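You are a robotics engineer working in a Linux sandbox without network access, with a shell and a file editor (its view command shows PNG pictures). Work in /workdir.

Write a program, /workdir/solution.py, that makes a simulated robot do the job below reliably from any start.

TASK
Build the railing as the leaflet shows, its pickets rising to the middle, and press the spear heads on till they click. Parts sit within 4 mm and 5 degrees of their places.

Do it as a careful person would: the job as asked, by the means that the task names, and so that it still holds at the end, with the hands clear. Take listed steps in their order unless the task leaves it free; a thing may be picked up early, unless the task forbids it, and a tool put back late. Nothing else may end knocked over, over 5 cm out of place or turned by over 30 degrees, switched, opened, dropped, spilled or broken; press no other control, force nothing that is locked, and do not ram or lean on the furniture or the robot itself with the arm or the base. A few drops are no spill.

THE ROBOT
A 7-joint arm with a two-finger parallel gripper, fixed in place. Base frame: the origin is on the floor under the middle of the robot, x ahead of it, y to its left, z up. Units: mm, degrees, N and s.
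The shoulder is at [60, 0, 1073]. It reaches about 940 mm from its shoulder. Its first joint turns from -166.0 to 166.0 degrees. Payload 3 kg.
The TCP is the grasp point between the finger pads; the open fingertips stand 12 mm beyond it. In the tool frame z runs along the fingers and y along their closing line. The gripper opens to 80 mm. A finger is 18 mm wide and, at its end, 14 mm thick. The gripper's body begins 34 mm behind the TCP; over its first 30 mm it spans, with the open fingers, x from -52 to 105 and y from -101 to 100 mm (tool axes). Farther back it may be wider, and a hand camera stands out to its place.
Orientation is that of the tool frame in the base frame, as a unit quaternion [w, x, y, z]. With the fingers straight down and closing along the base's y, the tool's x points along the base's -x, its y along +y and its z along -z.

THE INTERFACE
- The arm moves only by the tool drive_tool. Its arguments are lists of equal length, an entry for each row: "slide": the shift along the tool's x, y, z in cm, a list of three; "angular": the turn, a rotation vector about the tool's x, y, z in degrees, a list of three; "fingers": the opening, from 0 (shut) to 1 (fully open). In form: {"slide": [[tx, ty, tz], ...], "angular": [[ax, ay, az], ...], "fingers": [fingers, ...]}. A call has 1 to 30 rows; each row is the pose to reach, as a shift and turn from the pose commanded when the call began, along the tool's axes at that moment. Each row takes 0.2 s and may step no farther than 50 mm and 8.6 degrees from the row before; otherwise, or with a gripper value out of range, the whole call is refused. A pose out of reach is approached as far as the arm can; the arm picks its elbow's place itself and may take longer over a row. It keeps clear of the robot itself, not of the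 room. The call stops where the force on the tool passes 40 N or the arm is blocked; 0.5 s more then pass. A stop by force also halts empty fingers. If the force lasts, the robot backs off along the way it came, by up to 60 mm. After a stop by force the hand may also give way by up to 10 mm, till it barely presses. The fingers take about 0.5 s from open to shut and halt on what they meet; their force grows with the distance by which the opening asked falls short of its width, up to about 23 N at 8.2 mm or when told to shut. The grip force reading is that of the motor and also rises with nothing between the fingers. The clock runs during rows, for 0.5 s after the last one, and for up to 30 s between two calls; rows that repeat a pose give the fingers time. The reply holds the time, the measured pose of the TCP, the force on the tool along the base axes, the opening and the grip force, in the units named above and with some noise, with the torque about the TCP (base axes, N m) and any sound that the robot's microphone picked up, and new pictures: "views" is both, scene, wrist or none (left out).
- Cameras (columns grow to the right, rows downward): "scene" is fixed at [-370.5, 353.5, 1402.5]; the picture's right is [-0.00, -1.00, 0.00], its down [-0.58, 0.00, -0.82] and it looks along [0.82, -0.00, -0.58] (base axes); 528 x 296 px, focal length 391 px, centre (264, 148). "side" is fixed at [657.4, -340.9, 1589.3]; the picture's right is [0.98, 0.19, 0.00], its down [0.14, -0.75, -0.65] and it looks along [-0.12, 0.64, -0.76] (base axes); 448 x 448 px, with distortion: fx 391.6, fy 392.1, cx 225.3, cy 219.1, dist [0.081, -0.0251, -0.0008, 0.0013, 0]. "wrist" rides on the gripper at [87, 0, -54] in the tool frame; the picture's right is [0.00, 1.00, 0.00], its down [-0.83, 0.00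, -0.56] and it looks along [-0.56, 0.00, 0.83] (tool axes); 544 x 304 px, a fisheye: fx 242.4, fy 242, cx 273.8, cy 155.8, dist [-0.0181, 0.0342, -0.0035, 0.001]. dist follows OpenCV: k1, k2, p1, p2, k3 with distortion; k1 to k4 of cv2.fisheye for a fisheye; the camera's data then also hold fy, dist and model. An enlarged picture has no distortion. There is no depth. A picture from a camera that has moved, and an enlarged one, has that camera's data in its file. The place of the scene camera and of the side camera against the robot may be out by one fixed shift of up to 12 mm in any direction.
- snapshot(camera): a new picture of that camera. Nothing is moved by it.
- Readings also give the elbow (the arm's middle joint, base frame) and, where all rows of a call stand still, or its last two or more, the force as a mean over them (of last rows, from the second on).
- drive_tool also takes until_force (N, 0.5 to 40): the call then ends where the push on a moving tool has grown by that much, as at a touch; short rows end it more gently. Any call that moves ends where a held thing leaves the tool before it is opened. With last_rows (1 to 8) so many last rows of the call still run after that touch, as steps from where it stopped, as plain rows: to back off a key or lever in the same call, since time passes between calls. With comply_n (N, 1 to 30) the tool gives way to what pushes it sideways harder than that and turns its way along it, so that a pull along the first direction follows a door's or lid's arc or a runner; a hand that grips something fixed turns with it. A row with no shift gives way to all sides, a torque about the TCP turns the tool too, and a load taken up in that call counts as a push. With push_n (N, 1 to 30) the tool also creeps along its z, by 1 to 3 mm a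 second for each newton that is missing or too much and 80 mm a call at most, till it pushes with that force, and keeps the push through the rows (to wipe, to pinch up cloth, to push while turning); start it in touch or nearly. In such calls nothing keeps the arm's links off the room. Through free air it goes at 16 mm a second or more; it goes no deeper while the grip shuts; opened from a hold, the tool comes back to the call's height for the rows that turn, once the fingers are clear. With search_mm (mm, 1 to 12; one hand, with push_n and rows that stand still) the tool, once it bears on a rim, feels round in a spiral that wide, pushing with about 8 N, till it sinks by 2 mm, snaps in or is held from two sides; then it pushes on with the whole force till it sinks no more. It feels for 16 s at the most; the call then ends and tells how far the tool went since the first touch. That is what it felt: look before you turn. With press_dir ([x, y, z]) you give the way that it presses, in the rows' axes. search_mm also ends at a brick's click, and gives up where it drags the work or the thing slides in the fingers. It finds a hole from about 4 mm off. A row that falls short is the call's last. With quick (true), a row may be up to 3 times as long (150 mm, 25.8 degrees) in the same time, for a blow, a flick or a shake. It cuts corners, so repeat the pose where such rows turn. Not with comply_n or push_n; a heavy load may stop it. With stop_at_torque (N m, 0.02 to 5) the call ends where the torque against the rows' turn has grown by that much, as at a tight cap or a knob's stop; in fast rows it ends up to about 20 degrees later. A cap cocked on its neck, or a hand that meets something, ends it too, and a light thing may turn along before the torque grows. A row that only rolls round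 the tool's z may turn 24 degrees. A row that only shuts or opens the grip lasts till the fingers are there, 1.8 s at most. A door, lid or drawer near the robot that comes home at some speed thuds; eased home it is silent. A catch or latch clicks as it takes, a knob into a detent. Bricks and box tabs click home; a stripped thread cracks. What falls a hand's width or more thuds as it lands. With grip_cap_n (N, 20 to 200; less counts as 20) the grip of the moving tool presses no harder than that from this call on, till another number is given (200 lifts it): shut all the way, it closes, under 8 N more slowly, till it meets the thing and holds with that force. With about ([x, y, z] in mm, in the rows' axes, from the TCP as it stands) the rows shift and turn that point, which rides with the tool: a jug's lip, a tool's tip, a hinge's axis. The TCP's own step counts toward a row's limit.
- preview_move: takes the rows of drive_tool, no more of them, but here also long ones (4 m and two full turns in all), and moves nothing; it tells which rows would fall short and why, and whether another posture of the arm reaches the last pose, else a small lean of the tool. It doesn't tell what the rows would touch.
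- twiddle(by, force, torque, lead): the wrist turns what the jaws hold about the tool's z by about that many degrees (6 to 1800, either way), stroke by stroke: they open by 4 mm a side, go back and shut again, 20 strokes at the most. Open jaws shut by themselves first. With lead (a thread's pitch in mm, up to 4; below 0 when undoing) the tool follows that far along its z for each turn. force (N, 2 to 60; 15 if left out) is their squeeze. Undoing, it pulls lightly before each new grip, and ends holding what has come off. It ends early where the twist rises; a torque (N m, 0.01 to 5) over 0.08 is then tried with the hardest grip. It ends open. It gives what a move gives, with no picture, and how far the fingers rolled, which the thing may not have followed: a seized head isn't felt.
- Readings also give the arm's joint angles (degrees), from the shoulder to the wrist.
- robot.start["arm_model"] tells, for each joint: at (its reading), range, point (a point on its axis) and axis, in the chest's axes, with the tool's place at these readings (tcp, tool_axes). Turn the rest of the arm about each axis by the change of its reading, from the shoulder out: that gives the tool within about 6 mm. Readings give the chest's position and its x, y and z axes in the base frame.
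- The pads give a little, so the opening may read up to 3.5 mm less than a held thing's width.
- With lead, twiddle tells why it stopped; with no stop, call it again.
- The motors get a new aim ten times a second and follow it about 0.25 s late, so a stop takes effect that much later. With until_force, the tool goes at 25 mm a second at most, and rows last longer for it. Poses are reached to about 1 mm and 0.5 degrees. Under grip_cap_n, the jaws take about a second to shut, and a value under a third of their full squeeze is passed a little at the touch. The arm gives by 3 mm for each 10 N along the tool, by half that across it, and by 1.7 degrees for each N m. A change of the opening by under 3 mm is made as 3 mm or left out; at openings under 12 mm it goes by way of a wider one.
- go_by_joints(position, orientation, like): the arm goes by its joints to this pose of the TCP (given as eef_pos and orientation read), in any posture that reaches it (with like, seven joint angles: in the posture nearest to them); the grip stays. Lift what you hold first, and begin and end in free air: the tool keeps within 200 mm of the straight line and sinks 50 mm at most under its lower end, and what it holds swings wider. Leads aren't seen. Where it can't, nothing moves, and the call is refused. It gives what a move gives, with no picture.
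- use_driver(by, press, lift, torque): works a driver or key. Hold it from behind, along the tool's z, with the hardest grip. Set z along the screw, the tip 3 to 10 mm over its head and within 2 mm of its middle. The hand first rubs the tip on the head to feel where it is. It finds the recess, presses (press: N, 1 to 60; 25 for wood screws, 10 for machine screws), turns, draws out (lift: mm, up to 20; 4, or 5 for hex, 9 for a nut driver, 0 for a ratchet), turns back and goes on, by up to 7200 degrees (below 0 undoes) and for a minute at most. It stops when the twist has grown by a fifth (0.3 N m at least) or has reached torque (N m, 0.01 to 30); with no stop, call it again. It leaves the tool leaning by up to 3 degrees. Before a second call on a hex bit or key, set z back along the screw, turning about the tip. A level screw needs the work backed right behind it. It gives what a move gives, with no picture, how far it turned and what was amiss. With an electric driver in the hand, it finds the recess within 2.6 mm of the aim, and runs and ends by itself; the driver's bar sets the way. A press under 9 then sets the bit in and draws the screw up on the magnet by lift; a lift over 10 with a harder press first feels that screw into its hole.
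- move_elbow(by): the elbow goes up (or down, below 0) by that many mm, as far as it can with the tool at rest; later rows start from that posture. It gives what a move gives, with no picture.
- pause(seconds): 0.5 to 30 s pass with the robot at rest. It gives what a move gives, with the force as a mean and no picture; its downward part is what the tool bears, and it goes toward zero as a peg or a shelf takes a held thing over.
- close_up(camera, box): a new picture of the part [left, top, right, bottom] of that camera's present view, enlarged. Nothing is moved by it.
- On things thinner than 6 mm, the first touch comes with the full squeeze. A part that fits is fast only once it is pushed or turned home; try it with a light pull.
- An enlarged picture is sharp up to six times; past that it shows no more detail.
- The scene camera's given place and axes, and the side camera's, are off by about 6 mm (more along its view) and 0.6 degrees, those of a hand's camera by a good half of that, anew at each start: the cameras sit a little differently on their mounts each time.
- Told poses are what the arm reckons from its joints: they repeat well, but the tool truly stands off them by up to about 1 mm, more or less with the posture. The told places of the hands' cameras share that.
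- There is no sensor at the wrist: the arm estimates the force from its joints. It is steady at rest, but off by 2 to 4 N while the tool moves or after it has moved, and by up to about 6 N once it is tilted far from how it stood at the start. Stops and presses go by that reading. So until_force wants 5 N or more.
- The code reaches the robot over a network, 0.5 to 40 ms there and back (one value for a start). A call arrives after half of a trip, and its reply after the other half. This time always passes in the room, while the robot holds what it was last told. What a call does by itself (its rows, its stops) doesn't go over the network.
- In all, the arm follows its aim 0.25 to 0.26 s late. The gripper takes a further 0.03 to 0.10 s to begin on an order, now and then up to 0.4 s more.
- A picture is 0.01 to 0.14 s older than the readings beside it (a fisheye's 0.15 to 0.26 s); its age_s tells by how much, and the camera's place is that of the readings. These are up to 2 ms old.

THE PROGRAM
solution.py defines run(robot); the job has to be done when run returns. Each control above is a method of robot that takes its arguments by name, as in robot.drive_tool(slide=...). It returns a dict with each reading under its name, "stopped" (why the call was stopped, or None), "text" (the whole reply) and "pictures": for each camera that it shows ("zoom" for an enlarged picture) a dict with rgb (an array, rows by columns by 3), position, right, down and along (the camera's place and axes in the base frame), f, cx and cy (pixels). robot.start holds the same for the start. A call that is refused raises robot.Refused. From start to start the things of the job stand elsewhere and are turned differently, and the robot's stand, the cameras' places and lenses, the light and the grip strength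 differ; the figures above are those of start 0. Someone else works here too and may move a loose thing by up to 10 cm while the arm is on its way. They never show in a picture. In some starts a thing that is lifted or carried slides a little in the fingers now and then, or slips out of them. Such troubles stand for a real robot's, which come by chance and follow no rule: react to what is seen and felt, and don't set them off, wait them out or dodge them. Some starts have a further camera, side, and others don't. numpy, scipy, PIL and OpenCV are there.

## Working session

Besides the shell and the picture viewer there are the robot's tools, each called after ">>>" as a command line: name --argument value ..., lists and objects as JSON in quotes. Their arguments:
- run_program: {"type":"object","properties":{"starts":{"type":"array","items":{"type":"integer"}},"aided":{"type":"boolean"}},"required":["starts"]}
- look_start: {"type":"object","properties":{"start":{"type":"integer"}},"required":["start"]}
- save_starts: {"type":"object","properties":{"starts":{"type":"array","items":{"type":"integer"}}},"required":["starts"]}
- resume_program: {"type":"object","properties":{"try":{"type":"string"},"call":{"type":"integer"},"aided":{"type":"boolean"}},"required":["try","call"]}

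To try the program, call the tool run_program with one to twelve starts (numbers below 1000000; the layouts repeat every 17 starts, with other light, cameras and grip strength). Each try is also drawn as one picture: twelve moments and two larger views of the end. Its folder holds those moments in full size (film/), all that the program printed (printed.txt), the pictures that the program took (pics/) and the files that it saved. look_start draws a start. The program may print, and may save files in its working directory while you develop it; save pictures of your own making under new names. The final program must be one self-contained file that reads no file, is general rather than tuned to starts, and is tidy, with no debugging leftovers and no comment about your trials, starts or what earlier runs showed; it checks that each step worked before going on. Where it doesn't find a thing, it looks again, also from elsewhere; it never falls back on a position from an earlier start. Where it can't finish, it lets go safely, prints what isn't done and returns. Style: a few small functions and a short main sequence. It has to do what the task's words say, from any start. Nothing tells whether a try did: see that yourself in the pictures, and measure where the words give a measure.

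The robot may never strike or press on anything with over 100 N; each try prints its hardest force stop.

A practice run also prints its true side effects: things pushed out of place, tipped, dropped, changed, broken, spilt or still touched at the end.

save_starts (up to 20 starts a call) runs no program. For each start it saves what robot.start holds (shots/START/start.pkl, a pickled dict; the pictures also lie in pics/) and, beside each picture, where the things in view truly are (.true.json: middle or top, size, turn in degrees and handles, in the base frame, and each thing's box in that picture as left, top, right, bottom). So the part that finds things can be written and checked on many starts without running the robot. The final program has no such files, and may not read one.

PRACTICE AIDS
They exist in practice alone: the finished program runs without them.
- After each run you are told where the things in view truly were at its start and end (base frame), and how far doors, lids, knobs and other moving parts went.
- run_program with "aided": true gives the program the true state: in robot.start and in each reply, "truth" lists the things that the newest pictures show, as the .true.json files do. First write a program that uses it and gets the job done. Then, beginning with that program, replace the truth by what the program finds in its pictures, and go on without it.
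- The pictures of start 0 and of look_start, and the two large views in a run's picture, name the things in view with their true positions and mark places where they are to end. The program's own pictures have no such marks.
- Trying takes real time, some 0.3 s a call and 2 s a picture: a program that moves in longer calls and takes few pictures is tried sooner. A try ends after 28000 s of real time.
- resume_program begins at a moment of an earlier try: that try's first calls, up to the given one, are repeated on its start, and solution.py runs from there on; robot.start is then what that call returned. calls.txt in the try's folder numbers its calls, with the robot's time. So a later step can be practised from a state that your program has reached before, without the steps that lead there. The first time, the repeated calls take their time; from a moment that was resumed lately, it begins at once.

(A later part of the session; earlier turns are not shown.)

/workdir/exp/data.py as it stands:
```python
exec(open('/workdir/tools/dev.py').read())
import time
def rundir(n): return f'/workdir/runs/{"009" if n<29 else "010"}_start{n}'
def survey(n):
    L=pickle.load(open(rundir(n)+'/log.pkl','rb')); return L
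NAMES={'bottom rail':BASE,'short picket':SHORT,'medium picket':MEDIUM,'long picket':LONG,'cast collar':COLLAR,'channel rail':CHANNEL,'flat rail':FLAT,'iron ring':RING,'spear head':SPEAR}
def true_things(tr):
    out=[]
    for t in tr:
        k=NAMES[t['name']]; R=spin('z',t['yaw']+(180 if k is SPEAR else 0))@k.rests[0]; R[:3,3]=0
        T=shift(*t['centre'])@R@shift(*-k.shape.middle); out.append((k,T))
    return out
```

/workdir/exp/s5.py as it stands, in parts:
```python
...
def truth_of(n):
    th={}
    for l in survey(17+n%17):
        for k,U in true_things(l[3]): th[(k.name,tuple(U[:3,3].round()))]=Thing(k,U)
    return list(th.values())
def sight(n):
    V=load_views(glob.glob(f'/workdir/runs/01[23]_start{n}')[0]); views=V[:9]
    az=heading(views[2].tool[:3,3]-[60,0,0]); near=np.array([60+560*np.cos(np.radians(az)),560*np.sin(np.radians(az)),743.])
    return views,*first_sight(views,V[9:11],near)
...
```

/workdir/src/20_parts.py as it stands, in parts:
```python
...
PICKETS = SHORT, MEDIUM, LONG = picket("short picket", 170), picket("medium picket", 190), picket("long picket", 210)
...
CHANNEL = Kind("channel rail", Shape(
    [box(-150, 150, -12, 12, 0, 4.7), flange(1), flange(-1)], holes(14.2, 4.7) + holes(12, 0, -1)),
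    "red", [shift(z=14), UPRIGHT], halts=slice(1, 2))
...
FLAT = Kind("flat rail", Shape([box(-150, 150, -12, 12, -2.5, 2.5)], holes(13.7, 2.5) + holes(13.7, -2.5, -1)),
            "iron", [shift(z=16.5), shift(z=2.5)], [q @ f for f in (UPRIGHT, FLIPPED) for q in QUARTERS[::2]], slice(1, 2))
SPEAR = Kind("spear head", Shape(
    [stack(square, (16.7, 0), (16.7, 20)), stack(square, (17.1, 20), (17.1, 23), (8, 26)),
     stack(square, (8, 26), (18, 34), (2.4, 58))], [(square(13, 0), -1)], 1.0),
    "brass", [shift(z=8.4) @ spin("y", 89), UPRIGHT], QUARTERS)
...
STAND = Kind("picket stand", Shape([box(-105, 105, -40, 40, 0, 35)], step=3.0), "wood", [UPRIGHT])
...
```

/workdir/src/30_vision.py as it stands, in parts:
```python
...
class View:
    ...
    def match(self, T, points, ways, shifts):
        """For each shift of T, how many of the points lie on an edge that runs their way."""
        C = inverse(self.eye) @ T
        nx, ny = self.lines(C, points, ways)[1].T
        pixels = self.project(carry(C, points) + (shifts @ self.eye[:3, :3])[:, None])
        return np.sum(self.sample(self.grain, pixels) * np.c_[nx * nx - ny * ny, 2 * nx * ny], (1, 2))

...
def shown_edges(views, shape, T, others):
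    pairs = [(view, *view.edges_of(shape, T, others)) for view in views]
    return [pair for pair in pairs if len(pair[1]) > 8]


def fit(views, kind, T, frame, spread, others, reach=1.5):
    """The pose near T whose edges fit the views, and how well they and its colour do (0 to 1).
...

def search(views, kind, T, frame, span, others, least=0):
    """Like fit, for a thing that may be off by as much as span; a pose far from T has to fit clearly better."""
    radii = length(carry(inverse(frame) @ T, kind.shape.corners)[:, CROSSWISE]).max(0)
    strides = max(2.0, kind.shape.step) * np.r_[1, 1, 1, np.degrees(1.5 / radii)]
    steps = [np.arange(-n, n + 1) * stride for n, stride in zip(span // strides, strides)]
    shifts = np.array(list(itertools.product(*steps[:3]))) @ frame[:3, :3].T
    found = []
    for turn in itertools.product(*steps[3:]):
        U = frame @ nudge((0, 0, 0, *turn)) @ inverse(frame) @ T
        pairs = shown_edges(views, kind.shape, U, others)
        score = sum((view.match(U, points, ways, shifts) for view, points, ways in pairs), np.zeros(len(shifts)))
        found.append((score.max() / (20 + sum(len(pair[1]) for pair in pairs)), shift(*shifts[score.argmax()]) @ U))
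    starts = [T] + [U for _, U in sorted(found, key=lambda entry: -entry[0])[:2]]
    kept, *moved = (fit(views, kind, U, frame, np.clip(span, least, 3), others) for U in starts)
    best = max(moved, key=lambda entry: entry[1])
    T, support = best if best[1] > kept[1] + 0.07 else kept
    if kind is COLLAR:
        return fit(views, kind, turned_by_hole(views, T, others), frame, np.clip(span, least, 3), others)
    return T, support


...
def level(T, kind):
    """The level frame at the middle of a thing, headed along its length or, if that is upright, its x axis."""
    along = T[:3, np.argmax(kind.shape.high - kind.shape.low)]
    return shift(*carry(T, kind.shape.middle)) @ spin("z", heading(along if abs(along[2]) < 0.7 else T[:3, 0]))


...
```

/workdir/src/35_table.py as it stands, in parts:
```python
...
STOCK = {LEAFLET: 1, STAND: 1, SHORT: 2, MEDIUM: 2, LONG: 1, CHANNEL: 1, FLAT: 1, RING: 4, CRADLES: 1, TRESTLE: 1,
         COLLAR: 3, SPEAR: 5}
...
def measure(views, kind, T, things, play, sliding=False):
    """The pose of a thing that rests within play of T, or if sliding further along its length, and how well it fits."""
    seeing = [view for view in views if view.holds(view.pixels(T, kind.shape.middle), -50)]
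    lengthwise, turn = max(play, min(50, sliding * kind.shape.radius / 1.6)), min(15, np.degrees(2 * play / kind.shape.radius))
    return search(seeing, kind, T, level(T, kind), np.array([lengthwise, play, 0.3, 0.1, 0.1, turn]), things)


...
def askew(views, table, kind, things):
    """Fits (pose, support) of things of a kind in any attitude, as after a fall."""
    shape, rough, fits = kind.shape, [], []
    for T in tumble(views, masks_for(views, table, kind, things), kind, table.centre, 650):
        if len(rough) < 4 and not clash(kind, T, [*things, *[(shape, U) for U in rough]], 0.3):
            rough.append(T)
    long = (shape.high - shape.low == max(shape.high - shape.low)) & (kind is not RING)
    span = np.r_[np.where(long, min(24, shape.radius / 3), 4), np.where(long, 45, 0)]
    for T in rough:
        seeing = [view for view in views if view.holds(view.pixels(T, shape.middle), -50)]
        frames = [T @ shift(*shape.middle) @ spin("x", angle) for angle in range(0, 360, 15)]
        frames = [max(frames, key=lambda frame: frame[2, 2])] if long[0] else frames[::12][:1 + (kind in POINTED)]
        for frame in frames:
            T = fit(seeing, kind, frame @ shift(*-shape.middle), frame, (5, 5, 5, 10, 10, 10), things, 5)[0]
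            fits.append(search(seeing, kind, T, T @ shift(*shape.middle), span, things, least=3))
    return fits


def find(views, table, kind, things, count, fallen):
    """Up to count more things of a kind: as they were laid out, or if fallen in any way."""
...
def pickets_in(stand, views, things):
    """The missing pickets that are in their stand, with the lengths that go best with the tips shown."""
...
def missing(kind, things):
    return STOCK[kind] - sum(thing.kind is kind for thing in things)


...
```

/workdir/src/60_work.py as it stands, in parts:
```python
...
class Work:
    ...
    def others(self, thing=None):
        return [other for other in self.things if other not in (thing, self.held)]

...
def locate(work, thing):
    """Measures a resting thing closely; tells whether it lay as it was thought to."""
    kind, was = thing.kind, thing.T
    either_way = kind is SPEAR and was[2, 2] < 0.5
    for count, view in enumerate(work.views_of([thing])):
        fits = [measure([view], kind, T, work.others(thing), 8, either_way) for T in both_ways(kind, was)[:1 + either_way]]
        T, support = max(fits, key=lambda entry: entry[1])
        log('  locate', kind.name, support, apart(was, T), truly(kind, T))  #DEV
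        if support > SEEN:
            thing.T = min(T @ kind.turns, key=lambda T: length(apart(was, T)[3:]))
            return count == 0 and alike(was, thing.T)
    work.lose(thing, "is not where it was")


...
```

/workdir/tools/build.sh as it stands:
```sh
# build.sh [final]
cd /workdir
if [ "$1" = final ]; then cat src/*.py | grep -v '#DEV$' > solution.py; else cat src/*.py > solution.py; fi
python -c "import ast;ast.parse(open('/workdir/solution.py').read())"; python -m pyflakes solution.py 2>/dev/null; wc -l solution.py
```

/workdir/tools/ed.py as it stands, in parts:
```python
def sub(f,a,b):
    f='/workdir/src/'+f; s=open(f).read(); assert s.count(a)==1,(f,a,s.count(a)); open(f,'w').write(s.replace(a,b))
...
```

```bash
cd /workdir && export OMP_NUM_THREADS=1 OPENBLAS_NUM_THREADS=1 && cat > exp/s6.py <<'E'
exec(open('/workdir/exp/s5.py').read().split("if __name__")[0])
for n in eval(sys.argv[1]):
  views,lens,tb,base=sight(n); truth=truth_of(n); things=[base]
  for kind in STOCK:
    if kind is CHANNEL: break
    if kind is PICKETS[0]:
        things += [found for stand in things if stand.kind is STAND for found in pickets_in(stand, views, things)]
    if missing(kind, things): things += find(views, tb, kind, things, missing(kind, things), False)
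  for K in (CHANNEL,FLAT):
    U=[u for u in truth if u.kind is K][0].T
    U=fit(views,K,U,level(U,K),(.5,3,.3,.1,.1,3),things)[0]
    xs=np.arange(-70,71,2.); shifts=xs[:,None]*U[:3,0]
    pairs=shown_edges(views,K.shape,U,things)
    sc=sum(v.match(U,p,w,shifts) for v,p,w in pairs)/(20+sum(len(p[1]) for p in pairs))
    o=np.argsort(-sc); far=[i for i in o if abs(xs[i])>4][0]
    print(n,K.name,'best',xs[o[0]],round(sc[o[0]],3),'far',xs[far],round(sc[far],3),'median',round(np.median(sc),3),flush=True)
E
(python exp/s6.py "range(34,42)" > tmp/o43.txt &  python exp/s6.py "range(42,51)" > tmp/o42.txt; wait; cat tmp/o43.txt tmp/o42.txt)
```

```text
34 channel rail best 0.0 0.657 far 14.0 0.557 median 0.464
34 flat rail best 0.0 0.496 far -64.0 0.365 median 0.226
35 channel rail best 0.0 0.626 far -14.0 0.525 median 0.436
35 flat rail best 0.0 0.489 far 14.0 0.326 median 0.251
36 channel rail best 0.0 0.619 far 6.0 0.52 median 0.408
36 flat rail best 0.0 0.476 far -6.0 0.313 median 0.253
37 channel rail best 0.0 0.621 far 16.0 0.52 median 0.422
37 flat rail best 0.0 0.464 far 14.0 0.305 median 0.236
38 channel rail best 0.0 0.621 far 16.0 0.518 median 0.409
38 flat rail best 0.0 0.491 far -64.0 0.351 median 0.246
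39 channel rail best 0.0 0.626 far -14.0 0.525 median 0.419
39 flat rail best 0.0 0.49 far -6.0 0.33 median 0.259
40 channel rail best 0.0 0.634 far 14.0 0.514 median 0.41
40 flat rail best 0.0 0.503 far -64.0 0.339 median 0.238
41 channel rail best 0.0 0.652 far 16.0 0.547 median 0.453
41 flat rail best 0.0 0.497 far -64.0 0.346 median 0.25
42 channel rail best 0.0 0.63 far 14.0 0.538 median 0.434
42 flat rail best 0.0 0.472 far -64.0 0.324 median 0.237
43 channel rail best 2.0 0.635 far 6.0 0.547 median 0.438
43 flat rail best 0.0 0.499 far 64.0 0.301 median 0.217
44 channel rail best 0.0 0.652 far 6.0 0.558 median 0.446
44 flat rail best 0.0 0.521 far 64.0 0.337 median 0.262
45 channel rail best 0.0 0.62 far 6.0 0.518 median 0.413
45 flat rail best 0.0 0.477 far -14.0 0.323 median 0.259
46 channel rail best 0.0 0.62 far -14.0 0.509 median 0.41
46 flat rail best 0.0 0.486 far 64.0 0.328 median 0.269
47 channel rail best 0.0 0.659 far 14.0 0.541 median 0.441
47 flat rail best 0.0 0.499 far -64.0 0.347 median 0.249
48 channel rail best 2.0 0.622 far 6.0 0.537 median 0.412
48 flat rail best 0.0 0.507 far 6.0 0.336 median 0.261
49 channel rail best 0.0 0.661 far 14.0 0.553 median 0.462
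49 flat rail best 0.0 0.502 far -64.0 0.349 median 0.247
50 channel rail best 0.0 0.649 far 14.0 0.537 median 0.414
50 flat rail best 0.0 0.546 far -64.0 0.377 median 0.27
```

```bash
cd /workdir && export OMP_NUM_THREADS=1 OPENBLAS_NUM_THREADS=1 && cat tools/ed.py && python - <<'E'
exec(open('/workdir/tools/ed.py').read())
sub('30_vision','''def search(views, kind, T, frame, span, others, least=0):
    """Like fit, for a thing that may be off by as much as span; a pose far from T has to fit clearly better."""''',
'''def search(views, kind, T, frame, span, others, least=0, trust=0.07):
    """Like fit, for a thing that may be off by as much as span; a pose far from T has to fit better by trust."""''')
sub('30_vision','best[1] > kept[1] + 0.07','best[1] > kept[1] + trust')
sub('35_table','''    return search(seeing, kind, T, level(T, kind), np.array([lengthwise, play, 0.3, 0.1, 0.1, turn]), things)''',
'''    span = np.array([lengthwise, play, 0.3, 0.1, 0.1, turn])
    return search(seeing, kind, T, level(T, kind), span, things, trust=-0.05 if sliding else 0.07)''')
sub('35_table','span, things, least=3))','span, things, least=3, trust=0))')
sub('60_work','''measure([view], kind, T, work.others(thing), 8, either_way)''','''measure([view], kind, T, work.others(thing), 8, sliding)''')
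sub('60_work','''    either_way = kind is SPEAR and was[2, 2] < 0.5
''','''    either_way = kind is SPEAR and was[2, 2] < 0.5
    sliding = either_way or kind in (CHANNEL, FLAT)
''')
E
bash tools/build.sh; (python exp/s5.py "range(34,42)" > tmp/o43.txt &  python exp/s5.py "range(42,51)" > tmp/o42.txt; wait; cat tmp/o43.txt tmp/o42.txt)
```

```text
def sub(f,a,b):
    f='/workdir/src/'+f; s=open(f).read(); assert s.count(a)==1,(f,a,s.count(a)); open(f,'w').write(s.replace(a,b))
def between(f,a,z,b):
    f='/workdir/src/'+f; s=open(f).read(); assert s.count(a)==1,(f,a,s.count(a)); i=s.index(a); j=s.index(z,i+1) if z else len(s); open(f,'w').write(s[:i]+b+s[j:])
1677 solution.py
Still running in the background as job /tmp/bash_jobs.1000/33128fbfbd1b (pid 8464).Traceback (most recent call last):
  File "<stdin>", line 2, in <module>
  File "<string>", line 2, in sub
FileNotFoundError: [Errno 2] No such file or directory: '/workdir/src/30_vision'
```

```bash
kill -- -$(cat /tmp/bash_jobs.1000/33128fbfbd1b/pid); cd /workdir && export OMP_NUM_THREADS=1 OPENBLAS_NUM_THREADS=1 && python - <<'E' && bash tools/build.sh && (timeout 550 python exp/s5.py "[42,34,36,38,40]" > tmp/o43.txt &  timeout 550 python exp/s5.py "[43,44,46,48,50]" > tmp/o42.txt; wait; cat tmp/o43.txt tmp/o42.txt)
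exec(open('/workdir/tools/ed.py').read())
sub('30_vision.py','''def search(views, kind, T, frame, span, others, least=0):
    """Like fit, for a thing that may be off by as much as span; a pose far from T has to fit clearly better."""''',
'''def search(views, kind, T, frame, span, others, least=0, trust=0.07):
    """Like fit, for a thing that may be off by as much as span; a pose far from T has to fit better by trust."""''')
sub('30_vision.py','best[1] > kept[1] + 0.07','best[1] > kept[1] + trust')
sub('35_table.py','''    return search(seeing, kind, T, level(T, kind), np.array([lengthwise, play, 0.3, 0.1, 0.1, turn]), things)''',
'''    span = np.array([lengthwise, play, 0.3, 0.1, 0.1, turn])
    return search(seeing, kind, T, level(T, kind), span, things, trust=-0.05 if sliding else 0.07)''')
sub('35_table.py','span, things, least=3))','span, things, least=3, trust=0))')
sub('60_work.py','''measure([view], kind, T, work.others(thing), 8, either_way)''','''measure([view], kind, T, work.others(thing), 8, sliding)''')
sub('60_work.py','''    either_way = kind is SPEAR and was[2, 2] < 0.5
''','''    either_way = kind is SPEAR and was[2, 2] < 0.5
    sliding = either_way or kind in (CHANNEL, FLAT)
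''')
E
```

```text
1679 solution.py
42 z739.6 base 1.8 [0.36 0.82] |let 45/0 |pid 91/0 22,-15 -13,-12 29,-4 -2,-8 0,22 |chl 65/0 |fll 90/0 |rig 77/0 |rid 67/51 |tre 61/0 |cor 82/0 |spd 72/50 [] 15 38
34 z739.5 base 1.1 [0.32 0.79] |let 56/34 |pid 83/0 -12,-21 -16,-19 -3,22 34,-20 36,-8 |chl 58/50 |fll 81/0 |rig 78/0 |rid 69/35 |tre 62/0 |cor 72/0 |spd 65/46 [] 14 47
36 z738.4 base 1.7 [0.79] |let 73/0 |pid 89/0 -24,-23 -20,-20 43,-24 41,-6 15,38 |chl 62/0 |fll 82/0 |rig 80/0 |rid 84/0 |tre 65/0 |cor 82/0 |spd 70/56 [] 12 47
38 z739.2 base 1.5 [0.34 0.79] |let 58/16 |pid 87/0 -7,-11 34,-13 -10,-3 35,-13 3,30 |chl 61/0 |fll 89/0 |rig 77/0 |rid 77/42 |tre 59/59 |cor 80/0 |spd 66/56 [] 14 40
40 z740.3 base 1.2 [0.75] |let 71/0 |pid 92/0 -27,-35 -31,-24 37,-30 38,-22 4,35 |chl 61/0 |fll 84/0 |rig 76/0 |rid 81/28 |tre 63/0 |cor 78/0 |spd 68/50 [] 11 44
43 z739.4 base 1.1 [0.32 0.76] |let 51/0 |pid 90/0 -17,-11 -14,-8 28,-9 35,-4 4,29 |chl 60/0 |fll 85/0 |rig 76/0 |rid 72/35 |tre 61/0 |cor 76/0 |spd 63/45 [] 15 41
44 z739.5 base 0.7 [0.34 0.82] |let 80/0 |pid 90/0 -21,-37 -5,-21 41,-26 39,-26 -5,37 |chl 67/0 |fll 91/0 |rig 74/0 |rid 81/36 |tre 66/0 |cor 85/0 |spd 57/48 [] 15 48
46 z739.0 base 1.0 [0.79] |let 54/34 |pid 90/0 -13,-14 -6,-9 37,-18 37,-3 8,30 |chl 59/59 |fll 88/0 |rig 78/0 |rid 80/43 |tre 56/28 |cor 77/0 |spd 54/47 [] 13 63
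48 z739.7 base 2.5 [0.73] |let 54/28 |pid 83/0 -27,-31 -17,-25 31,-21 39,-14 -9,36 |chl 56/50 |fll 78/0 |rig 76/0 |rid 73/31 |tre 64/0 |cor 73/27 |spd 69/49 [('collar', 3.0, 4.0), ('collar', 3.0, 0.0)] 9 47
50 z738.8 base 2.1 [0.78] |let 58/29 |pid 87/0 2,-30 31,-28 33,-23 3,-24 -3,37 |chl 58/57 |fll 90/0 |rig 77/0 |rid 74/38 |tre 58/41 |cor 78/0 |spd 64/42 [] 12 50bash: kill: (-8464) - No such process
```

>>> run_program --starts '[55,56,57,62,63,73,75,76]' --aided true

```text
start 55: the program ran to its end; ended at 540 s after 280 calls; force stops 0; side effects: none; picture: runs/019_start55/film.png
truly, at the start (base frame, mm): bottom rail middle [385.0, 489.0, 759.0], turned -41.0 degrees; short picket middle [166.0, 741.0, 830.0], turned -24.0 degrees; medium picket middle [281.0, 689.0, 840.0], turned -24.0 degrees; long picket middle [128.0, 758.0, 850.0], turned -24.0 degrees; medium picket middle [204.0, 723.0, 840.0], turned -24.0 degrees; short picket middle [243.0, 706.0, 830.0], turned -24.0 degrees; cast collar middle [125.0, 540.0, 765.0], turned 43.0 degrees; cast collar middle [178.0, 581.0, 765.0], turned 170.0 degrees; cast collar middle [422.0, 658.0, 765.0], turned -36.0 degrees; channel rail middle [287.0, 389.0, 759.0], turned -40.0 degrees; flat rail middle [251.0, 346.0, 756.0], turned -40.0 degrees; iron ring middle [584.0, 236.0, 774.0], turned -10.0 degrees; iron ring middle [594.0, 291.0, 774.0], turned -10.0 degrees; iron ring middle [667.0, 222.0, 774.0], turned -10.0 degrees; iron ring middle [677.0, 277.0, 774.0], turned -10.0 degrees; spear head middle [696.0, 98.0, 749.0], turned 48.0 degrees
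truly, at the end (base frame, mm): bottom rail middle [385.0, 489.0, 759.0], turned -41.0 degrees; short picket middle [481.0, 404.0, 837.0], turned -131.0 degrees; medium picket middle [416.0, 607.0, 745.0], turned -112.0 degrees; long picket middle [385.0, 489.0, 857.0], turned -41.0 degrees; medium picket middle [337.0, 531.0, 847.0], turned -41.0 degrees; short picket middle [289.0, 573.0, 837.0], turned -131.0 degrees; cast collar middle [125.0, 540.0, 765.0], turned 43.0 degrees; cast collar middle [178.0, 581.0, 765.0], turned 170.0 degrees; cast collar middle [422.0, 658.0, 765.0], turned -36.0 degrees; channel rail middle [287.0, 389.0, 759.0], turned -40.0 degrees; flat rail middle [251.0, 346.0, 756.0], turned -40.0 degrees; iron ring middle [584.0, 236.0, 774.0], turned -10.0 degrees; iron ring middle [594.0, 291.0, 774.0], turned -10.0 degrees; iron ring middle [667.0, 222.0, 774.0], turned -10.0 degrees; iron ring middle [677.0, 277.0, 774.0], turned -10.0 degrees; spear head middle [696.0, 98.0, 749.0], turned 48.0 degrees
Stopped because no medium picket is in sight and within reach. Not done: medium picket, collar, collar, collar, channel rail, ring, ring, ring, ring, flat rail, spear head, spear head, spear head, spear head, spear head.

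start 56: the program ran to its end; ended at 1069 s after 517 calls; force stops 0; side effects: none; picture: runs/019_start56/film.png
truly, at the start (base frame, mm): bottom rail middle [534.0, 480.0, 759.0], turned 150.0 degrees; short picket middle [292.0, 726.0, 830.0], turned -45.0 degrees; medium picket middle [381.0, 637.0, 840.0], turned -45.0 degrees; long picket middle [262.0, 756.0, 850.0], turned -45.0 degrees; medium picket middle [322.0, 696.0, 840.0], turned -45.0 degrees; short picket middle [351.0, 667.0, 830.0], turned -45.0 degrees; cast collar middle [250.0, 446.0, 765.0], turned 2.0 degrees; cast collar middle [267.0, 604.0, 765.0], turned -79.0 degrees; cast collar middle [583.0, 723.0, 765.0], turned -163.0 degrees; channel rail middle [458.0, 344.0, 759.0], turned -42.0 degrees; flat rail middle [421.0, 302.0, 756.0], turned -42.0 degrees; iron ring middle [763.0, 262.0, 774.0], turned -78.0 degrees; iron ring middle [818.0, 274.0, 774.0], turned -78.0 degrees; iron ring middle [781.0, 180.0, 774.0], turned -78.0 degrees; iron ring middle [836.0, 192.0, 774.0], turned -78.0 degrees; spear head middle [590.0, 171.0, 749.0], turned 121.0 degrees
truly, at the end (base frame, mm): bottom rail middle [534.0, 480.0, 759.0], turned 150.0 degrees; short picket middle [423.0, 544.0, 837.0], turned 60.0 degrees; medium picket middle [590.0, 449.0, 847.0], turned 60.0 degrees; long picket middle [534.0, 480.0, 857.0], turned -120.0 degrees; medium picket middle [479.0, 512.0, 847.0], turned -120.0 degrees; short picket middle [646.0, 417.0, 837.0], turned -119.0 degrees; cast collar middle [423.0, 544.0, 803.0], turned -30.0 degrees; cast collar middle [534.0, 480.0, 803.0], turned -119.0 degrees; cast collar middle [647.0, 417.0, 803.0], turned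 61.0 degrees; channel rail middle [500.0, 343.0, 759.0], turned 8.0 degrees; flat rail middle [421.0, 302.0, 756.0], turned -42.0 degrees; iron ring middle [763.0, 262.0, 774.0], turned -78.0 degrees; iron ring middle [818.0, 274.0, 774.0], turned -78.0 degrees; iron ring middle [781.0, 180.0, 774.0], turned -78.0 degrees; iron ring middle [836.0, 192.0, 774.0], turned -78.0 degrees; spear head middle [590.0, 171.0, 749.0], turned 121.0 degrees
Stopped because no channel rail is in sight and within reach. Not done: channel rail, ring, ring, ring, ring, flat rail, spear head, spear head, spear head, spear head, spear head.

start 57: the program ran to its end; ended at 844 s after 431 calls; force stops 0; side effects: none; picture: runs/019_start57/film.png
truly, at the start (base frame, mm): bottom rail middle [466.0, 570.0, 759.0], turned 47.0 degrees; short picket middle [339.0, 789.0, 830.0], turned -68.0 degrees; medium picket middle [386.0, 672.0, 840.0], turned -68.0 degrees; long picket middle [324.0, 828.0, 850.0], turned -68.0 degrees; medium picket middle [355.0, 750.0, 840.0], turned -68.0 degrees; short picket middle [371.0, 711.0, 830.0], turned -68.0 degrees; cast collar middle [242.0, 669.0, 765.0], turned 129.0 degrees; cast collar middle [225.0, 490.0, 765.0], turned 4.0 degrees; cast collar middle [130.0, 515.0, 765.0], turned -95.0 degrees; channel rail middle [374.0, 352.0, 759.0], turned -51.0 degrees; flat rail middle [330.0, 317.0, 756.0], turned -51.0 degrees; iron ring middle [622.0, 198.0, 774.0], turned -55.0 degrees; iron ring middle [667.0, 230.0, 774.0], turned -55.0 degrees; iron ring middle [670.0, 129.0, 774.0], turned -55.0 degrees; iron ring middle [715.0, 161.0, 774.0], turned -55.0 degrees; spear head middle [653.0, 340.0, 749.0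], turned 22.0 degrees
truly, at the end (base frame, mm): bottom rail middle [466.0, 570.0, 759.0], turned 47.0 degrees; short picket middle [380.0, 477.0, 837.0], turned -133.0 degrees; medium picket middle [510.0, 617.0, 847.0], turned -43.0 degrees; long picket middle [466.0, 570.0, 857.0], turned -133.0 degrees; medium picket middle [422.0, 523.0, 847.0], turned -133.0 degrees; short picket middle [553.0, 664.0, 837.0], turned -134.0 degrees; cast collar middle [552.0, 663.0, 803.0], turned 46.0 degrees; cast collar middle [380.0, 477.0, 803.0], turned 47.0 degrees; cast collar middle [466.0, 570.0, 803.0], turned 137.0 degrees; channel rail middle [393.0, 382.0, 752.0], turned -48.0 degrees; flat rail middle [329.0, 315.0, 756.0], turned -50.0 degrees; iron ring middle [622.0, 198.0, 774.0], turned -55.0 degrees; iron ring middle [667.0, 230.0, 774.0], turned -55.0 degrees; iron ring middle [670.0, 129.0, 774.0], turned -55.0 degrees; iron ring middle [715.0, 161.0, 774.0], turned -55.0 degrees; spear head middle [653.0, 340.0, 749.0], turned 22.0 degrees
Stopped because no channel rail is in sight and within reach. Not done: channel rail, ring, ring, ring, ring, flat rail, spear head, spear head, spear head, spear head, spear head.

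start 62: the program ran to its end; ended at 1589 s after 892 calls; force stops 0; side effects: none; picture: runs/019_start62/film.png
truly, at the start (base frame, mm): bottom rail middle [558.0, 582.0, 759.0], turned -137.0 degrees; short picket middle [315.0, 710.0, 830.0], turned -58.0 degrees; medium picket middle [383.0, 603.0, 840.0], turned -58.0 degrees; long picket middle [293.0, 745.0, 850.0], turned -58.0 degrees; medium picket middle [338.0, 674.0, 840.0], turned -58.0 degrees; short picket middle [360.0, 639.0, 830.0], turned -58.0 degrees; cast collar middle [188.0, 626.0, 765.0], turned -72.0 degrees; cast collar middle [277.0, 546.0, 765.0], turned 16.0 degrees; cast collar middle [433.0, 744.0, 765.0], turned 77.0 degrees; channel rail middle [467.0, 374.0, 759.0], turned -47.0 degrees; flat rail middle [426.0, 336.0, 756.0], turned -47.0 degrees; iron ring middle [757.0, 307.0, 774.0], turned -45.0 degrees; iron ring middle [796.0, 346.0, 774.0], turned -45.0 degrees; iron ring middle [816.0, 247.0, 774.0], turned -45.0 degrees; iron ring middle [856.0, 287.0, 774.0], turned -45.0 degrees; spear head middle [623.0, 98.0, 749.0], turned 137.0 degrees
truly, at the end (base frame, mm): bottom rail middle [558.0, 582.0, 759.0], turned -137.0 degrees; short picket middle [465.0, 494.0, 837.0], turned -47.0 degrees; medium picket middle [605.0, 625.0, 847.0], turned -137.0 degrees; long picket middle [558.0, 582.0, 857.0], turned -47.0 degrees; medium picket middle [512.0, 538.0, 847.0], turned -137.0 degrees; short picket middle [651.0, 669.0, 837.0], turned -47.0 degrees; cast collar middle [651.0, 669.0, 803.0], turned -46.0 degrees; cast collar middle [558.0, 582.0, 803.0], turned -138.0 degrees; cast collar middle [464.0, 494.0, 803.0], turned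 133.0 degrees; channel rail middle [558.0, 582.0, 833.0], turned -137.0 degrees; flat rail middle [558.0, 582.0, 887.0], turned -137.0 degrees; iron ring middle [737.0, 290.0, 755.0], turned -42.0 degrees; iron ring middle [583.0, 604.0, 859.0], turned -137.0 degrees; iron ring middle [627.0, 647.0, 859.0], turned 43.0 degrees; iron ring middle [487.0, 517.0, 859.0], turned -137.0 degrees; spear head middle [651.0, 669.0, 931.0], turned 133.0 degrees
Not confirmed: a ring was not seen in its place at the end.

start 63: the program ran to its end; ended at 344 s after 186 calls; force stops 0; side effects: none; picture: runs/019_start63/film.png
truly, at the start (base frame, mm): bottom rail middle [527.0, 486.0, 759.0], turned -45.0 degrees; short picket middle [304.0, 731.0, 830.0], turned -61.0 degrees; medium picket middle [366.0, 621.0, 840.0], turned -61.0 degrees; long picket middle [283.0, 768.0, 850.0], turned -61.0 degrees; medium picket middle [325.0, 694.0, 840.0], turned -61.0 degrees; short picket middle [345.0, 658.0, 830.0], turned -61.0 degrees; cast collar middle [604.0, 697.0, 765.0], turned -51.0 degrees; cast collar middle [185.0, 538.0, 765.0], turned 117.0 degrees; cast collar middle [162.0, 627.0, 765.0], turned 160.0 degrees; channel rail middle [460.0, 340.0, 759.0], turned -25.0 degrees; flat rail middle [435.0, 290.0, 756.0], turned -25.0 degrees; iron ring middle [671.0, 331.0, 774.0], turned -49.0 degrees; iron ring middle [713.0, 368.0, 774.0], turned -49.0 degrees; iron ring middle [726.0, 268.0, 774.0], turned -49.0 degrees; iron ring middle [768.0, 305.0, 774.0], turned -49.0 degrees; spear head middle [641.0, 52.0, 749.0], turned 171.0 degrees
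truly, at the end (base frame, mm): bottom rail middle [527.0, 486.0, 759.0], turned -45.0 degrees; short picket middle [304.0, 731.0, 830.0], turned -61.0 degrees; medium picket middle [366.0, 621.0, 840.0], turned -61.0 degrees; long picket middle [283.0, 768.0, 850.0], turned -61.0 degrees; medium picket middle [325.0, 694.0, 840.0], turned -61.0 degrees; short picket middle [437.0, 577.0, 837.0], turned -45.0 degrees; cast collar middle [272.0, 490.0, 765.0], turned 47.0 degrees; cast collar middle [185.0, 538.0, 765.0], turned 117.0 degrees; cast collar middle [162.0, 627.0, 765.0], turned 160.0 degrees; channel rail middle [460.0, 340.0, 759.0], turned -25.0 degrees; flat rail middle [435.0, 290.0, 756.0], turned -25.0 degrees; iron ring middle [671.0, 331.0, 774.0], turned -49.0 degrees; iron ring middle [713.0, 368.0, 774.0], turned -49.0 degrees; iron ring middle [726.0, 268.0, 774.0], turned -49.0 degrees; iron ring middle [768.0, 305.0, 774.0], turned -49.0 degrees; spear head middle [641.0, 52.0, 749.0], turned 171.0 degrees
Stopped because there is no free way for the arm. Not done: short picket, medium picket, long picket, medium picket, collar, collar, collar, channel rail, ring, ring, ring, ring, flat rail, spear head, spear head, spear head, spear head, spear head.

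start 73: the program ran to its end; ended at 1067 s after 587 calls; force stops 0; side effects: none; picture: runs/019_start73/film.png
truly, at the start (base frame, mm): bottom rail middle [534.0, 480.0, 759.0], turned 150.0 degrees; short picket middle [292.0, 726.0, 830.0], turned -45.0 degrees; medium picket middle [381.0, 637.0, 840.0], turned -45.0 degrees; long picket middle [262.0, 756.0, 850.0], turned -45.0 degrees; medium picket middle [322.0, 696.0, 840.0], turned -45.0 degrees; short picket middle [351.0, 667.0, 830.0], turned -45.0 degrees; cast collar middle [250.0, 446.0, 765.0], turned 2.0 degrees; cast collar middle [267.0, 604.0, 765.0], turned -79.0 degrees; cast collar middle [583.0, 723.0, 765.0], turned -163.0 degrees; channel rail middle [458.0, 344.0, 759.0], turned -42.0 degrees; flat rail middle [421.0, 302.0, 756.0], turned -42.0 degrees; iron ring middle [763.0, 262.0, 774.0], turned -78.0 degrees; iron ring middle [818.0, 274.0, 774.0], turned -78.0 degrees; iron ring middle [781.0, 180.0, 774.0], turned -78.0 degrees; iron ring middle [836.0, 192.0, 774.0], turned -78.0 degrees; spear head middle [590.0, 171.0, 749.0], turned 121.0 degrees
truly, at the end (base frame, mm): bottom rail middle [534.0, 480.0, 759.0], turned 150.0 degrees; short picket middle [423.0, 543.0, 837.0], turned 60.0 degrees; medium picket middle [590.0, 449.0, 847.0], turned 60.0 degrees; long picket middle [534.0, 480.0, 857.0], turned -120.0 degrees; medium picket middle [478.0, 512.0, 847.0], turned 60.0 degrees; short picket middle [646.0, 417.0, 837.0], turned -120.0 degrees; cast collar middle [423.0, 544.0, 803.0], turned -29.0 degrees; cast collar middle [534.0, 480.0, 803.0], turned 149.0 degrees; cast collar middle [646.0, 417.0, 803.0], turned -29.0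 degrees; channel rail middle [534.0, 480.0, 833.0], turned 150.0 degrees; flat rail middle [421.0, 302.0, 756.0], turned -42.0 degrees; iron ring middle [616.0, 434.0, 859.0], turned -30.0 degrees; iron ring middle [507.0, 496.0, 859.0], turned -29.0 degrees; iron ring middle [695.0, 275.0, 746.0], turned -132.0 degrees; iron ring middle [562.0, 464.0, 859.0], turned -30.0 degrees; spear head middle [590.0, 171.0, 749.0], turned 121.0 degrees
Stopped because no ring is in sight and within reach. Not done: ring, flat rail, spear head, spear head, spear head, spear head, spear head.

start 75: the program ran to its end; ended at 1259 s after 646 calls; force stops 0; side effects: none; picture: runs/019_start75/film.png
truly, at the start (base frame, mm): bottom rail middle [518.0, 454.0, 759.0], turned 138.0 degrees; short picket middle [279.0, 749.0, 830.0], turned -81.0 degrees; medium picket middle [299.0, 624.0, 840.0], turned -81.0 degrees; long picket middle [272.0, 790.0, 850.0], turned -81.0 degrees; medium picket middle [286.0, 707.0, 840.0], turned -81.0 degrees; short picket middle [293.0, 666.0, 830.0], turned -81.0 degrees; cast collar middle [132.0, 559.0, 765.0], turned 8.0 degrees; cast collar middle [59.0, 640.0, 765.0], turned 20.0 degrees; cast collar middle [347.0, 452.0, 765.0], turned -150.0 degrees; channel rail middle [320.0, 319.0, 759.0], turned -41.0 degrees; flat rail middle [283.0, 277.0, 756.0], turned -41.0 degrees; iron ring middle [661.0, 257.0, 774.0], turned -43.0 degrees; iron ring middle [699.0, 298.0, 774.0], turned -43.0 degrees; iron ring middle [722.0, 200.0, 774.0], turned -43.0 degrees; iron ring middle [761.0, 241.0, 774.0], turned -43.0 degrees; spear head middle [427.0, 135.0, 749.0], turned -73.0 degrees
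truly, at the end (base frame, mm): bottom rail middle [518.0, 454.0, 759.0], turned 138.0 degrees; short picket middle [424.0, 541.0, 837.0], turned -133.0 degrees; medium picket middle [565.0, 411.0, 847.0], turned -42.0 degrees; long picket middle [518.0, 454.0, 857.0], turned -43.0 degrees; medium picket middle [471.0, 498.0, 847.0], turned -133.0 degrees; short picket middle [612.0, 367.0, 837.0], turned -133.0 degrees; cast collar middle [423.0, 541.0, 803.0], turned -44.0 degrees; cast collar middle [613.0, 367.0, 803.0], turned -43.0 degrees; cast collar middle [518.0, 454.0, 803.0], turned -43.0 degrees; channel rail middle [518.0, 454.0, 833.0], turned -43.0 degrees; flat rail middle [283.0, 277.0, 756.0], turned -41.0 degrees; iron ring middle [517.0, 393.0, 746.0], turned -57.0 degrees; iron ring middle [543.0, 432.0, 859.0], turned 137.0 degrees; iron ring middle [589.0, 390.0, 859.0], turned 137.0 degrees; iron ring middle [448.0, 519.0, 859.0], turned 137.0 degrees; spear head middle [427.0, 135.0, 749.0], turned -73.0 degrees
Stopped because no ring is in sight and within reach. Not done: ring, flat rail, spear head, spear head, spear head, spear head, spear head.

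start 76: the program ran to its end; ended at 1421 s after 798 calls; force stops 0; side effects: none; picture: runs/019_start76/film.png
truly, at the start (base frame, mm): bottom rail middle [386.0, 490.0, 759.0], turned -49.0 degrees; short picket middle [229.0, 838.0, 830.0], turned -45.0 degrees; medium picket middle [318.0, 749.0, 840.0], turned -45.0 degrees; long picket middle [199.0, 868.0, 850.0], turned -45.0 degrees; medium picket middle [258.0, 808.0, 840.0], turned -45.0 degrees; short picket middle [288.0, 779.0, 830.0], turned -45.0 degrees; cast collar middle [156.0, 779.0, 765.0], turned 95.0 degrees; cast collar middle [207.0, 644.0, 765.0], turned -54.0 degrees; cast collar middle [70.0, 562.0, 765.0], turned 148.0 degrees; channel rail middle [237.0, 461.0, 759.0], turned -46.0 degrees; flat rail middle [196.0, 422.0, 756.0], turned -46.0 degrees; iron ring middle [604.0, 395.0, 774.0], turned -67.0 degrees; iron ring middle [656.0, 417.0, 774.0], turned -67.0 degrees; iron ring middle [637.0, 318.0, 774.0], turned -67.0 degrees; iron ring middle [688.0, 339.0, 774.0], turned -67.0 degrees; spear head middle [477.0, 265.0, 749.0], turned 21.0 degrees
truly, at the end (base frame, mm): bottom rail middle [386.0, 490.0, 759.0], turned -49.0 degrees; short picket middle [470.0, 394.0, 837.0], turned 41.0 degrees; medium picket middle [344.0, 538.0, 847.0], turned 41.0 degrees; long picket middle [386.0, 490.0, 857.0], turned 41.0 degrees; medium picket middle [429.0, 442.0, 847.0], turned 41.0 degrees; short picket middle [302.0, 587.0, 837.0], turned -48.0 degrees; cast collar middle [470.0, 394.0, 803.0], turned -139.0 degrees; cast collar middle [386.0, 490.0, 803.0], turned -139.0 degrees; cast collar middle [302.0, 586.0, 803.0], turned 132.0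 degrees; channel rail middle [386.0, 490.0, 833.0], turned 131.0 degrees; flat rail middle [386.0, 491.0, 887.0], turned -49.0 degrees; iron ring middle [450.0, 418.0, 859.0], turned -48.0 degrees; iron ring middle [408.0, 465.0, 859.0], turned 131.0 degrees; iron ring middle [323.0, 564.0, 859.0], turned -48.0 degrees; iron ring middle [366.0, 513.0, 859.0], turned 131.0 degrees; spear head middle [429.0, 442.0, 951.0], turned -49.0 degrees
```

```bash
cd /workdir && python tools/digest.py runs/019_start55 runs/019_start63 runs/019_start56 runs/019_start57
```

```text
== runs/019_start55
10 call 32 things {} z 738.97 cpu 60.11
10 transfer spear head grip 12 0.51 0.17 tops 65 65 halt [561.2  107.92 747.37]
18 call 86 INJECT medium picket carry [294.33 664.42 917.05] from [279.7  691.08 744.08]
18 call 87 heard: thud medium picket grip 0 
18 call 87 TROUBLE a medium picket was dropped for a test
27   sits medium picket 0.03 [-0.72 -0.57 -0.81  0.05  0.59 -0.2 ]
27   sits medium picket 0.04 [-0.34  0.46 -0.28  0.4  -0.14 -0.12]
27 call 116   found medium picket 0.94 False [416.71 609.39 744.21] 89.99 TRUE [ 0.7  2.4 -0.8] tilt 90
27 call 116 things {} z 739.28 cpu 137.28
30 call 126   found medium picket 0.88 False [415.33 610.08 744.64] 90.0 TRUE [-0.7  3.1 -0.4] tilt 90
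30 call 126   tips [np.float64(0.8969174491034614), np.float64(0.4757871766021286)]
42 call 193 TROUBLE no medium picket is in sight and within reach
51 call 221 things {} z 739.51 cpu 202.23
51 call 221 TROUBLE no medium picket is in sight and within reach
60 call 249 things {} z 739.51 cpu 248.8
60 call 249 TROUBLE no medium picket is in sight and within reach
69 call 277 things {} z 739.51 cpu 294.05
69 call 277 TROUBLE no medium picket is in sight and within reach
69 call 280 end 539.7 314.17
== runs/019_start63
10 call 32 things {} z 739.46 cpu 63.4
10 transfer collar grip 43 1.25 0.41 tops 65 65 halt [272.41 491.6  764.46]
12   held collar 0.9 [ 0.85  0.04  0.34  3.43  0.01 -4.93] TRUE [-0.4  1.1 -0.3] tilt 0
19 call 93 TROUBLE there is no free way for the arm
19 call 93 PUT BACK
28 call 126 things {} z 739.61 cpu 120.82
29 call 137 TROUBLE there is no free way for the arm
29 call 137 PUT BACK
29 call 138 INJECT short picket carry [303.9  732.58 904.01] from [304.4  732.83 744.68]
29 call 139 TROUBLE a short picket was dropped for a test
38   sits short picket 0.05 [-1.79  0.97 -0.39  0.7   1.3   0.04]
38 call 168 things {} z 739.61 cpu 165.08
39 call 179 TROUBLE there is no free way for the arm
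39 call 179 PUT BACK
39 call 186 end 344.1 184.59
== runs/019_start56
10 call 32 things {} z 738.85 cpu 65.9
10 transfer collar grip 50 1.68 0.93 tops 65 65 halt [136.7  634.47 763.85]
11 call 42 INJECT collar lift [583.5  721.5  804.54] from [583.5  721.5  763.98]
11 call 43 TROUBLE a collar was dropped for a test
20 call 72   found collar 0.83 True [583.75 722.07 763.85] 0.27 TRUE [-0.2 -0.9 -1.2] tilt 0
20 call 72 things {} z 738.85 cpu 115.2
20 transfer collar grip 50 1.72 0.93 tops 65 65 halt [136.7  634.47 763.85]
22   held collar 0.97 [-0.78 -0.32 -0.33 -4.21 -0.96  4.29] TRUE [ 1.2 -1.2 -0.1] tilt 0
33 call 157 INJECT long picket carry [ 303.14  738.69 1040.72] from [262.41 753.85 744.04]
33 call 158 heard: thud long picket grip 2 0.
33 call 158 TROUBLE a long picket was dropped for a test
42   sits long picket 0.02 [ 1.25  0.47  0.32  0.23 -0.12 -0.07]
42 call 187   found long picket 0.8 False [302.88 738.76 879.57] 0.29 TRUE [-0.1 -1.2 -0.4] tilt 0
42 call 187 things {} z 739.26 cpu 191.87
45 call 197   found long picket 0.56 False [ 343.43 1023.42  744.25] 90.0
45 call 197   tips [np.float64(0.2000306073357077), np.float64(0.2722050767195852)]
46 call 205 TROUBLE a medium picket could not be reached by the fingers
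55   sits long picket 0.02 [ 1.85 -0.14 -0.34  0.42 -0.32 -0.  ]
55   sits medium picket 0.02 [ 0.48 -0.63  0.59 -0.    0.17  0.07]
55 call 233   found long picket 0.82 False [302.73 739.03 879.36] 0.26 TRUE [-0.3 -1.  -0.6] tilt 0
55 call 233 things {} z 739.26 cpu 276.68
58 call 242   found long picket 0.86 False [302.76 738.89 879.51] 0.28 TRUE [-0.2 -1.1 -0.5] tilt 0
58 call 242   tips [np.float64(0.8472651728877315), np.float64(0.5268412895922391)]
79 call 359 heard: thud collar grip 27 0.19 1
83   held collar 0.79 [ 0.69  0.04 -0.64  0.07 -0.14 -3.  ] TRUE [-0.2 -1.1 -0.7] tilt 0
87 call 402 INJECT channel rail carry [490.35 394.67 976.39] from [459.   341.59 753.12]
87 call 403 heard: thud channel rail grip 0 0
87 call 403 TROUBLE a channel rail was dropped for a test
96   sits channel rail 0.17 [ 0.24 -1.01 -2.17  0.23  0.18  0.51]
96 call 431   found channel rail 0.45 False [499.18 341.72 759.45] 8.42 TRUE [-0.8 -1.3  0.5] tilt 176
96 call 431 things {} z 739.27 cpu 418.19
99 call 440 TROUBLE no channel rail is in sight and within reach
108   sits channel rail 0.16 [ 0.08 -0.44 -1.56 -0.23  0.23 -0.13]
108 call 468   found channel rail 0.45 False [498.78 341.64 761.03] 3.09 TRUE [-1.2 -1.4  2. ] tilt 176
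108 call 468 things {} z 739.27 cpu 496.68
111 call 477 TROUBLE no channel rail is in sight and within reach
120   sits channel rail 0.17 [-0.19 -0.41 -2.71 -0.4   0.04  0.06]
120 call 505   found channel rail 0.4 False [499.64 341.55 758.14] 0.26 TRUE [-0.4 -1.4 -0.9] tilt 176
120 call 505 things {} z 739.27 cpu 567.38
123 call 514 TROUBLE no channel rail is in sight and within reach
123 call 517 end 1068.5 601.5
== runs/019_start57
10 call 32 things {} z 740.04 cpu 62.03
27 call 133 INJECT short picket carry [348.07 770.78 907.02] from [340.41 788.37 745.19]
27 call 134 TROUBLE a short picket was dropped for a test
36   sits short picket 0.05 [ 2.84 -1.33 -0.67 -0.79 -0.92  0.12]
36 call 163   found short picket 0.87 False [349.3  771.4  859.63] 0.35 TRUE [ 1.3 -0.6 -0.4] tilt 0
36 call 163 things {} z 739.63 cpu 149.21
39 call 172   found short picket 0.68 False [349.5  770.92 853.01] 179.74 TRUE [ 1.5 -1.1 -7. ] tilt 0
39 call 172   tips [np.float64(0.5940053646381085), np.float64(0.36356840221160047)]
46   held collar 0.65 [ -0.18  -0.08  -0.05  -5.12  -0.26 -14.1 ] TRUE [ 0.2 -0.4 -0.4] tilt 0
47   held collar 0.69 [-0.1  -0.1   0.09  3.67 -0.06  9.84] TRUE [-0.2 -0.7 -0.7] tilt 0
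48   held collar 0.69 [ 0.05  0.09 -0.08 -1.55  0.02 -4.22] TRUE [ 0.4 -0.6  0.1] tilt 0
49   held collar 0.7 [-0.06 -0.01  0.07  3.15  0.04  8.43] TRUE [ 0.  -1.   0.1] tilt 1
51 call 245 INJECT collar carry [158.71 533.29 844.4 ] from [130.51 514.55 765.18]
51 call 246 TROUBLE a collar was dropped for a test
60   sits collar 0.0 [ 0.3  -1.41 -0.16  0.28  0.71 -0.11]
60   sits collar 0.0 [-0.54  0.9  -3.42  1.06  1.67 -0.  ]
60 call 275   found collar 0.75 True [158.88 534.06 765.03] 0.26 TRUE [28.9 19.1  0. ] tilt 0
60 call 275 things {} z 739.54 cpu 230.23
63   held collar 0.75 [ 0.03  0.01 -0.01  0.02  0.04  4.5 ]
63 call 295 heard: thud collar grip 26 0.2 1.
70 call 334 INJECT channel rail carry [395.42 387.21 968.63] from [373.94 351.23 754.  ]
70 call 335 heard: thud channel rail grip 0 0
70 call 335 TROUBLE a channel rail was dropped for a test
79   sits channel rail 0.2 [-0.37  0.06 -0.44  0.01  0.82 -0.1 ]
79 call 363 things {'channel rail': -1} z 739.39 cpu 330.65
79 call 363 TROUBLE no channel rail is in sight and within reach
88   sits channel rail 0.2 [ 0.91  0.42 -2.28  0.26  0.46 -0.08]
88 call 391 things {'channel rail': -1} z 739.39 cpu 398.97
88 call 391 TROUBLE no channel rail is in sight and within reach
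97   sits channel rail 0.2 [-0.58  0.01 -0.76  0.02  0.49  0.12]
97 call 419   found channel rail 0.46 False [396.31 384.81 752.41] 69.97 TRUE [3.3 2.8 0.4] tilt 90
97 call 419 things {} z 739.39 cpu 458.93
100 call 428 TROUBLE no channel rail is in sight and within reach
100 call 431 end 844.5 492.43
```

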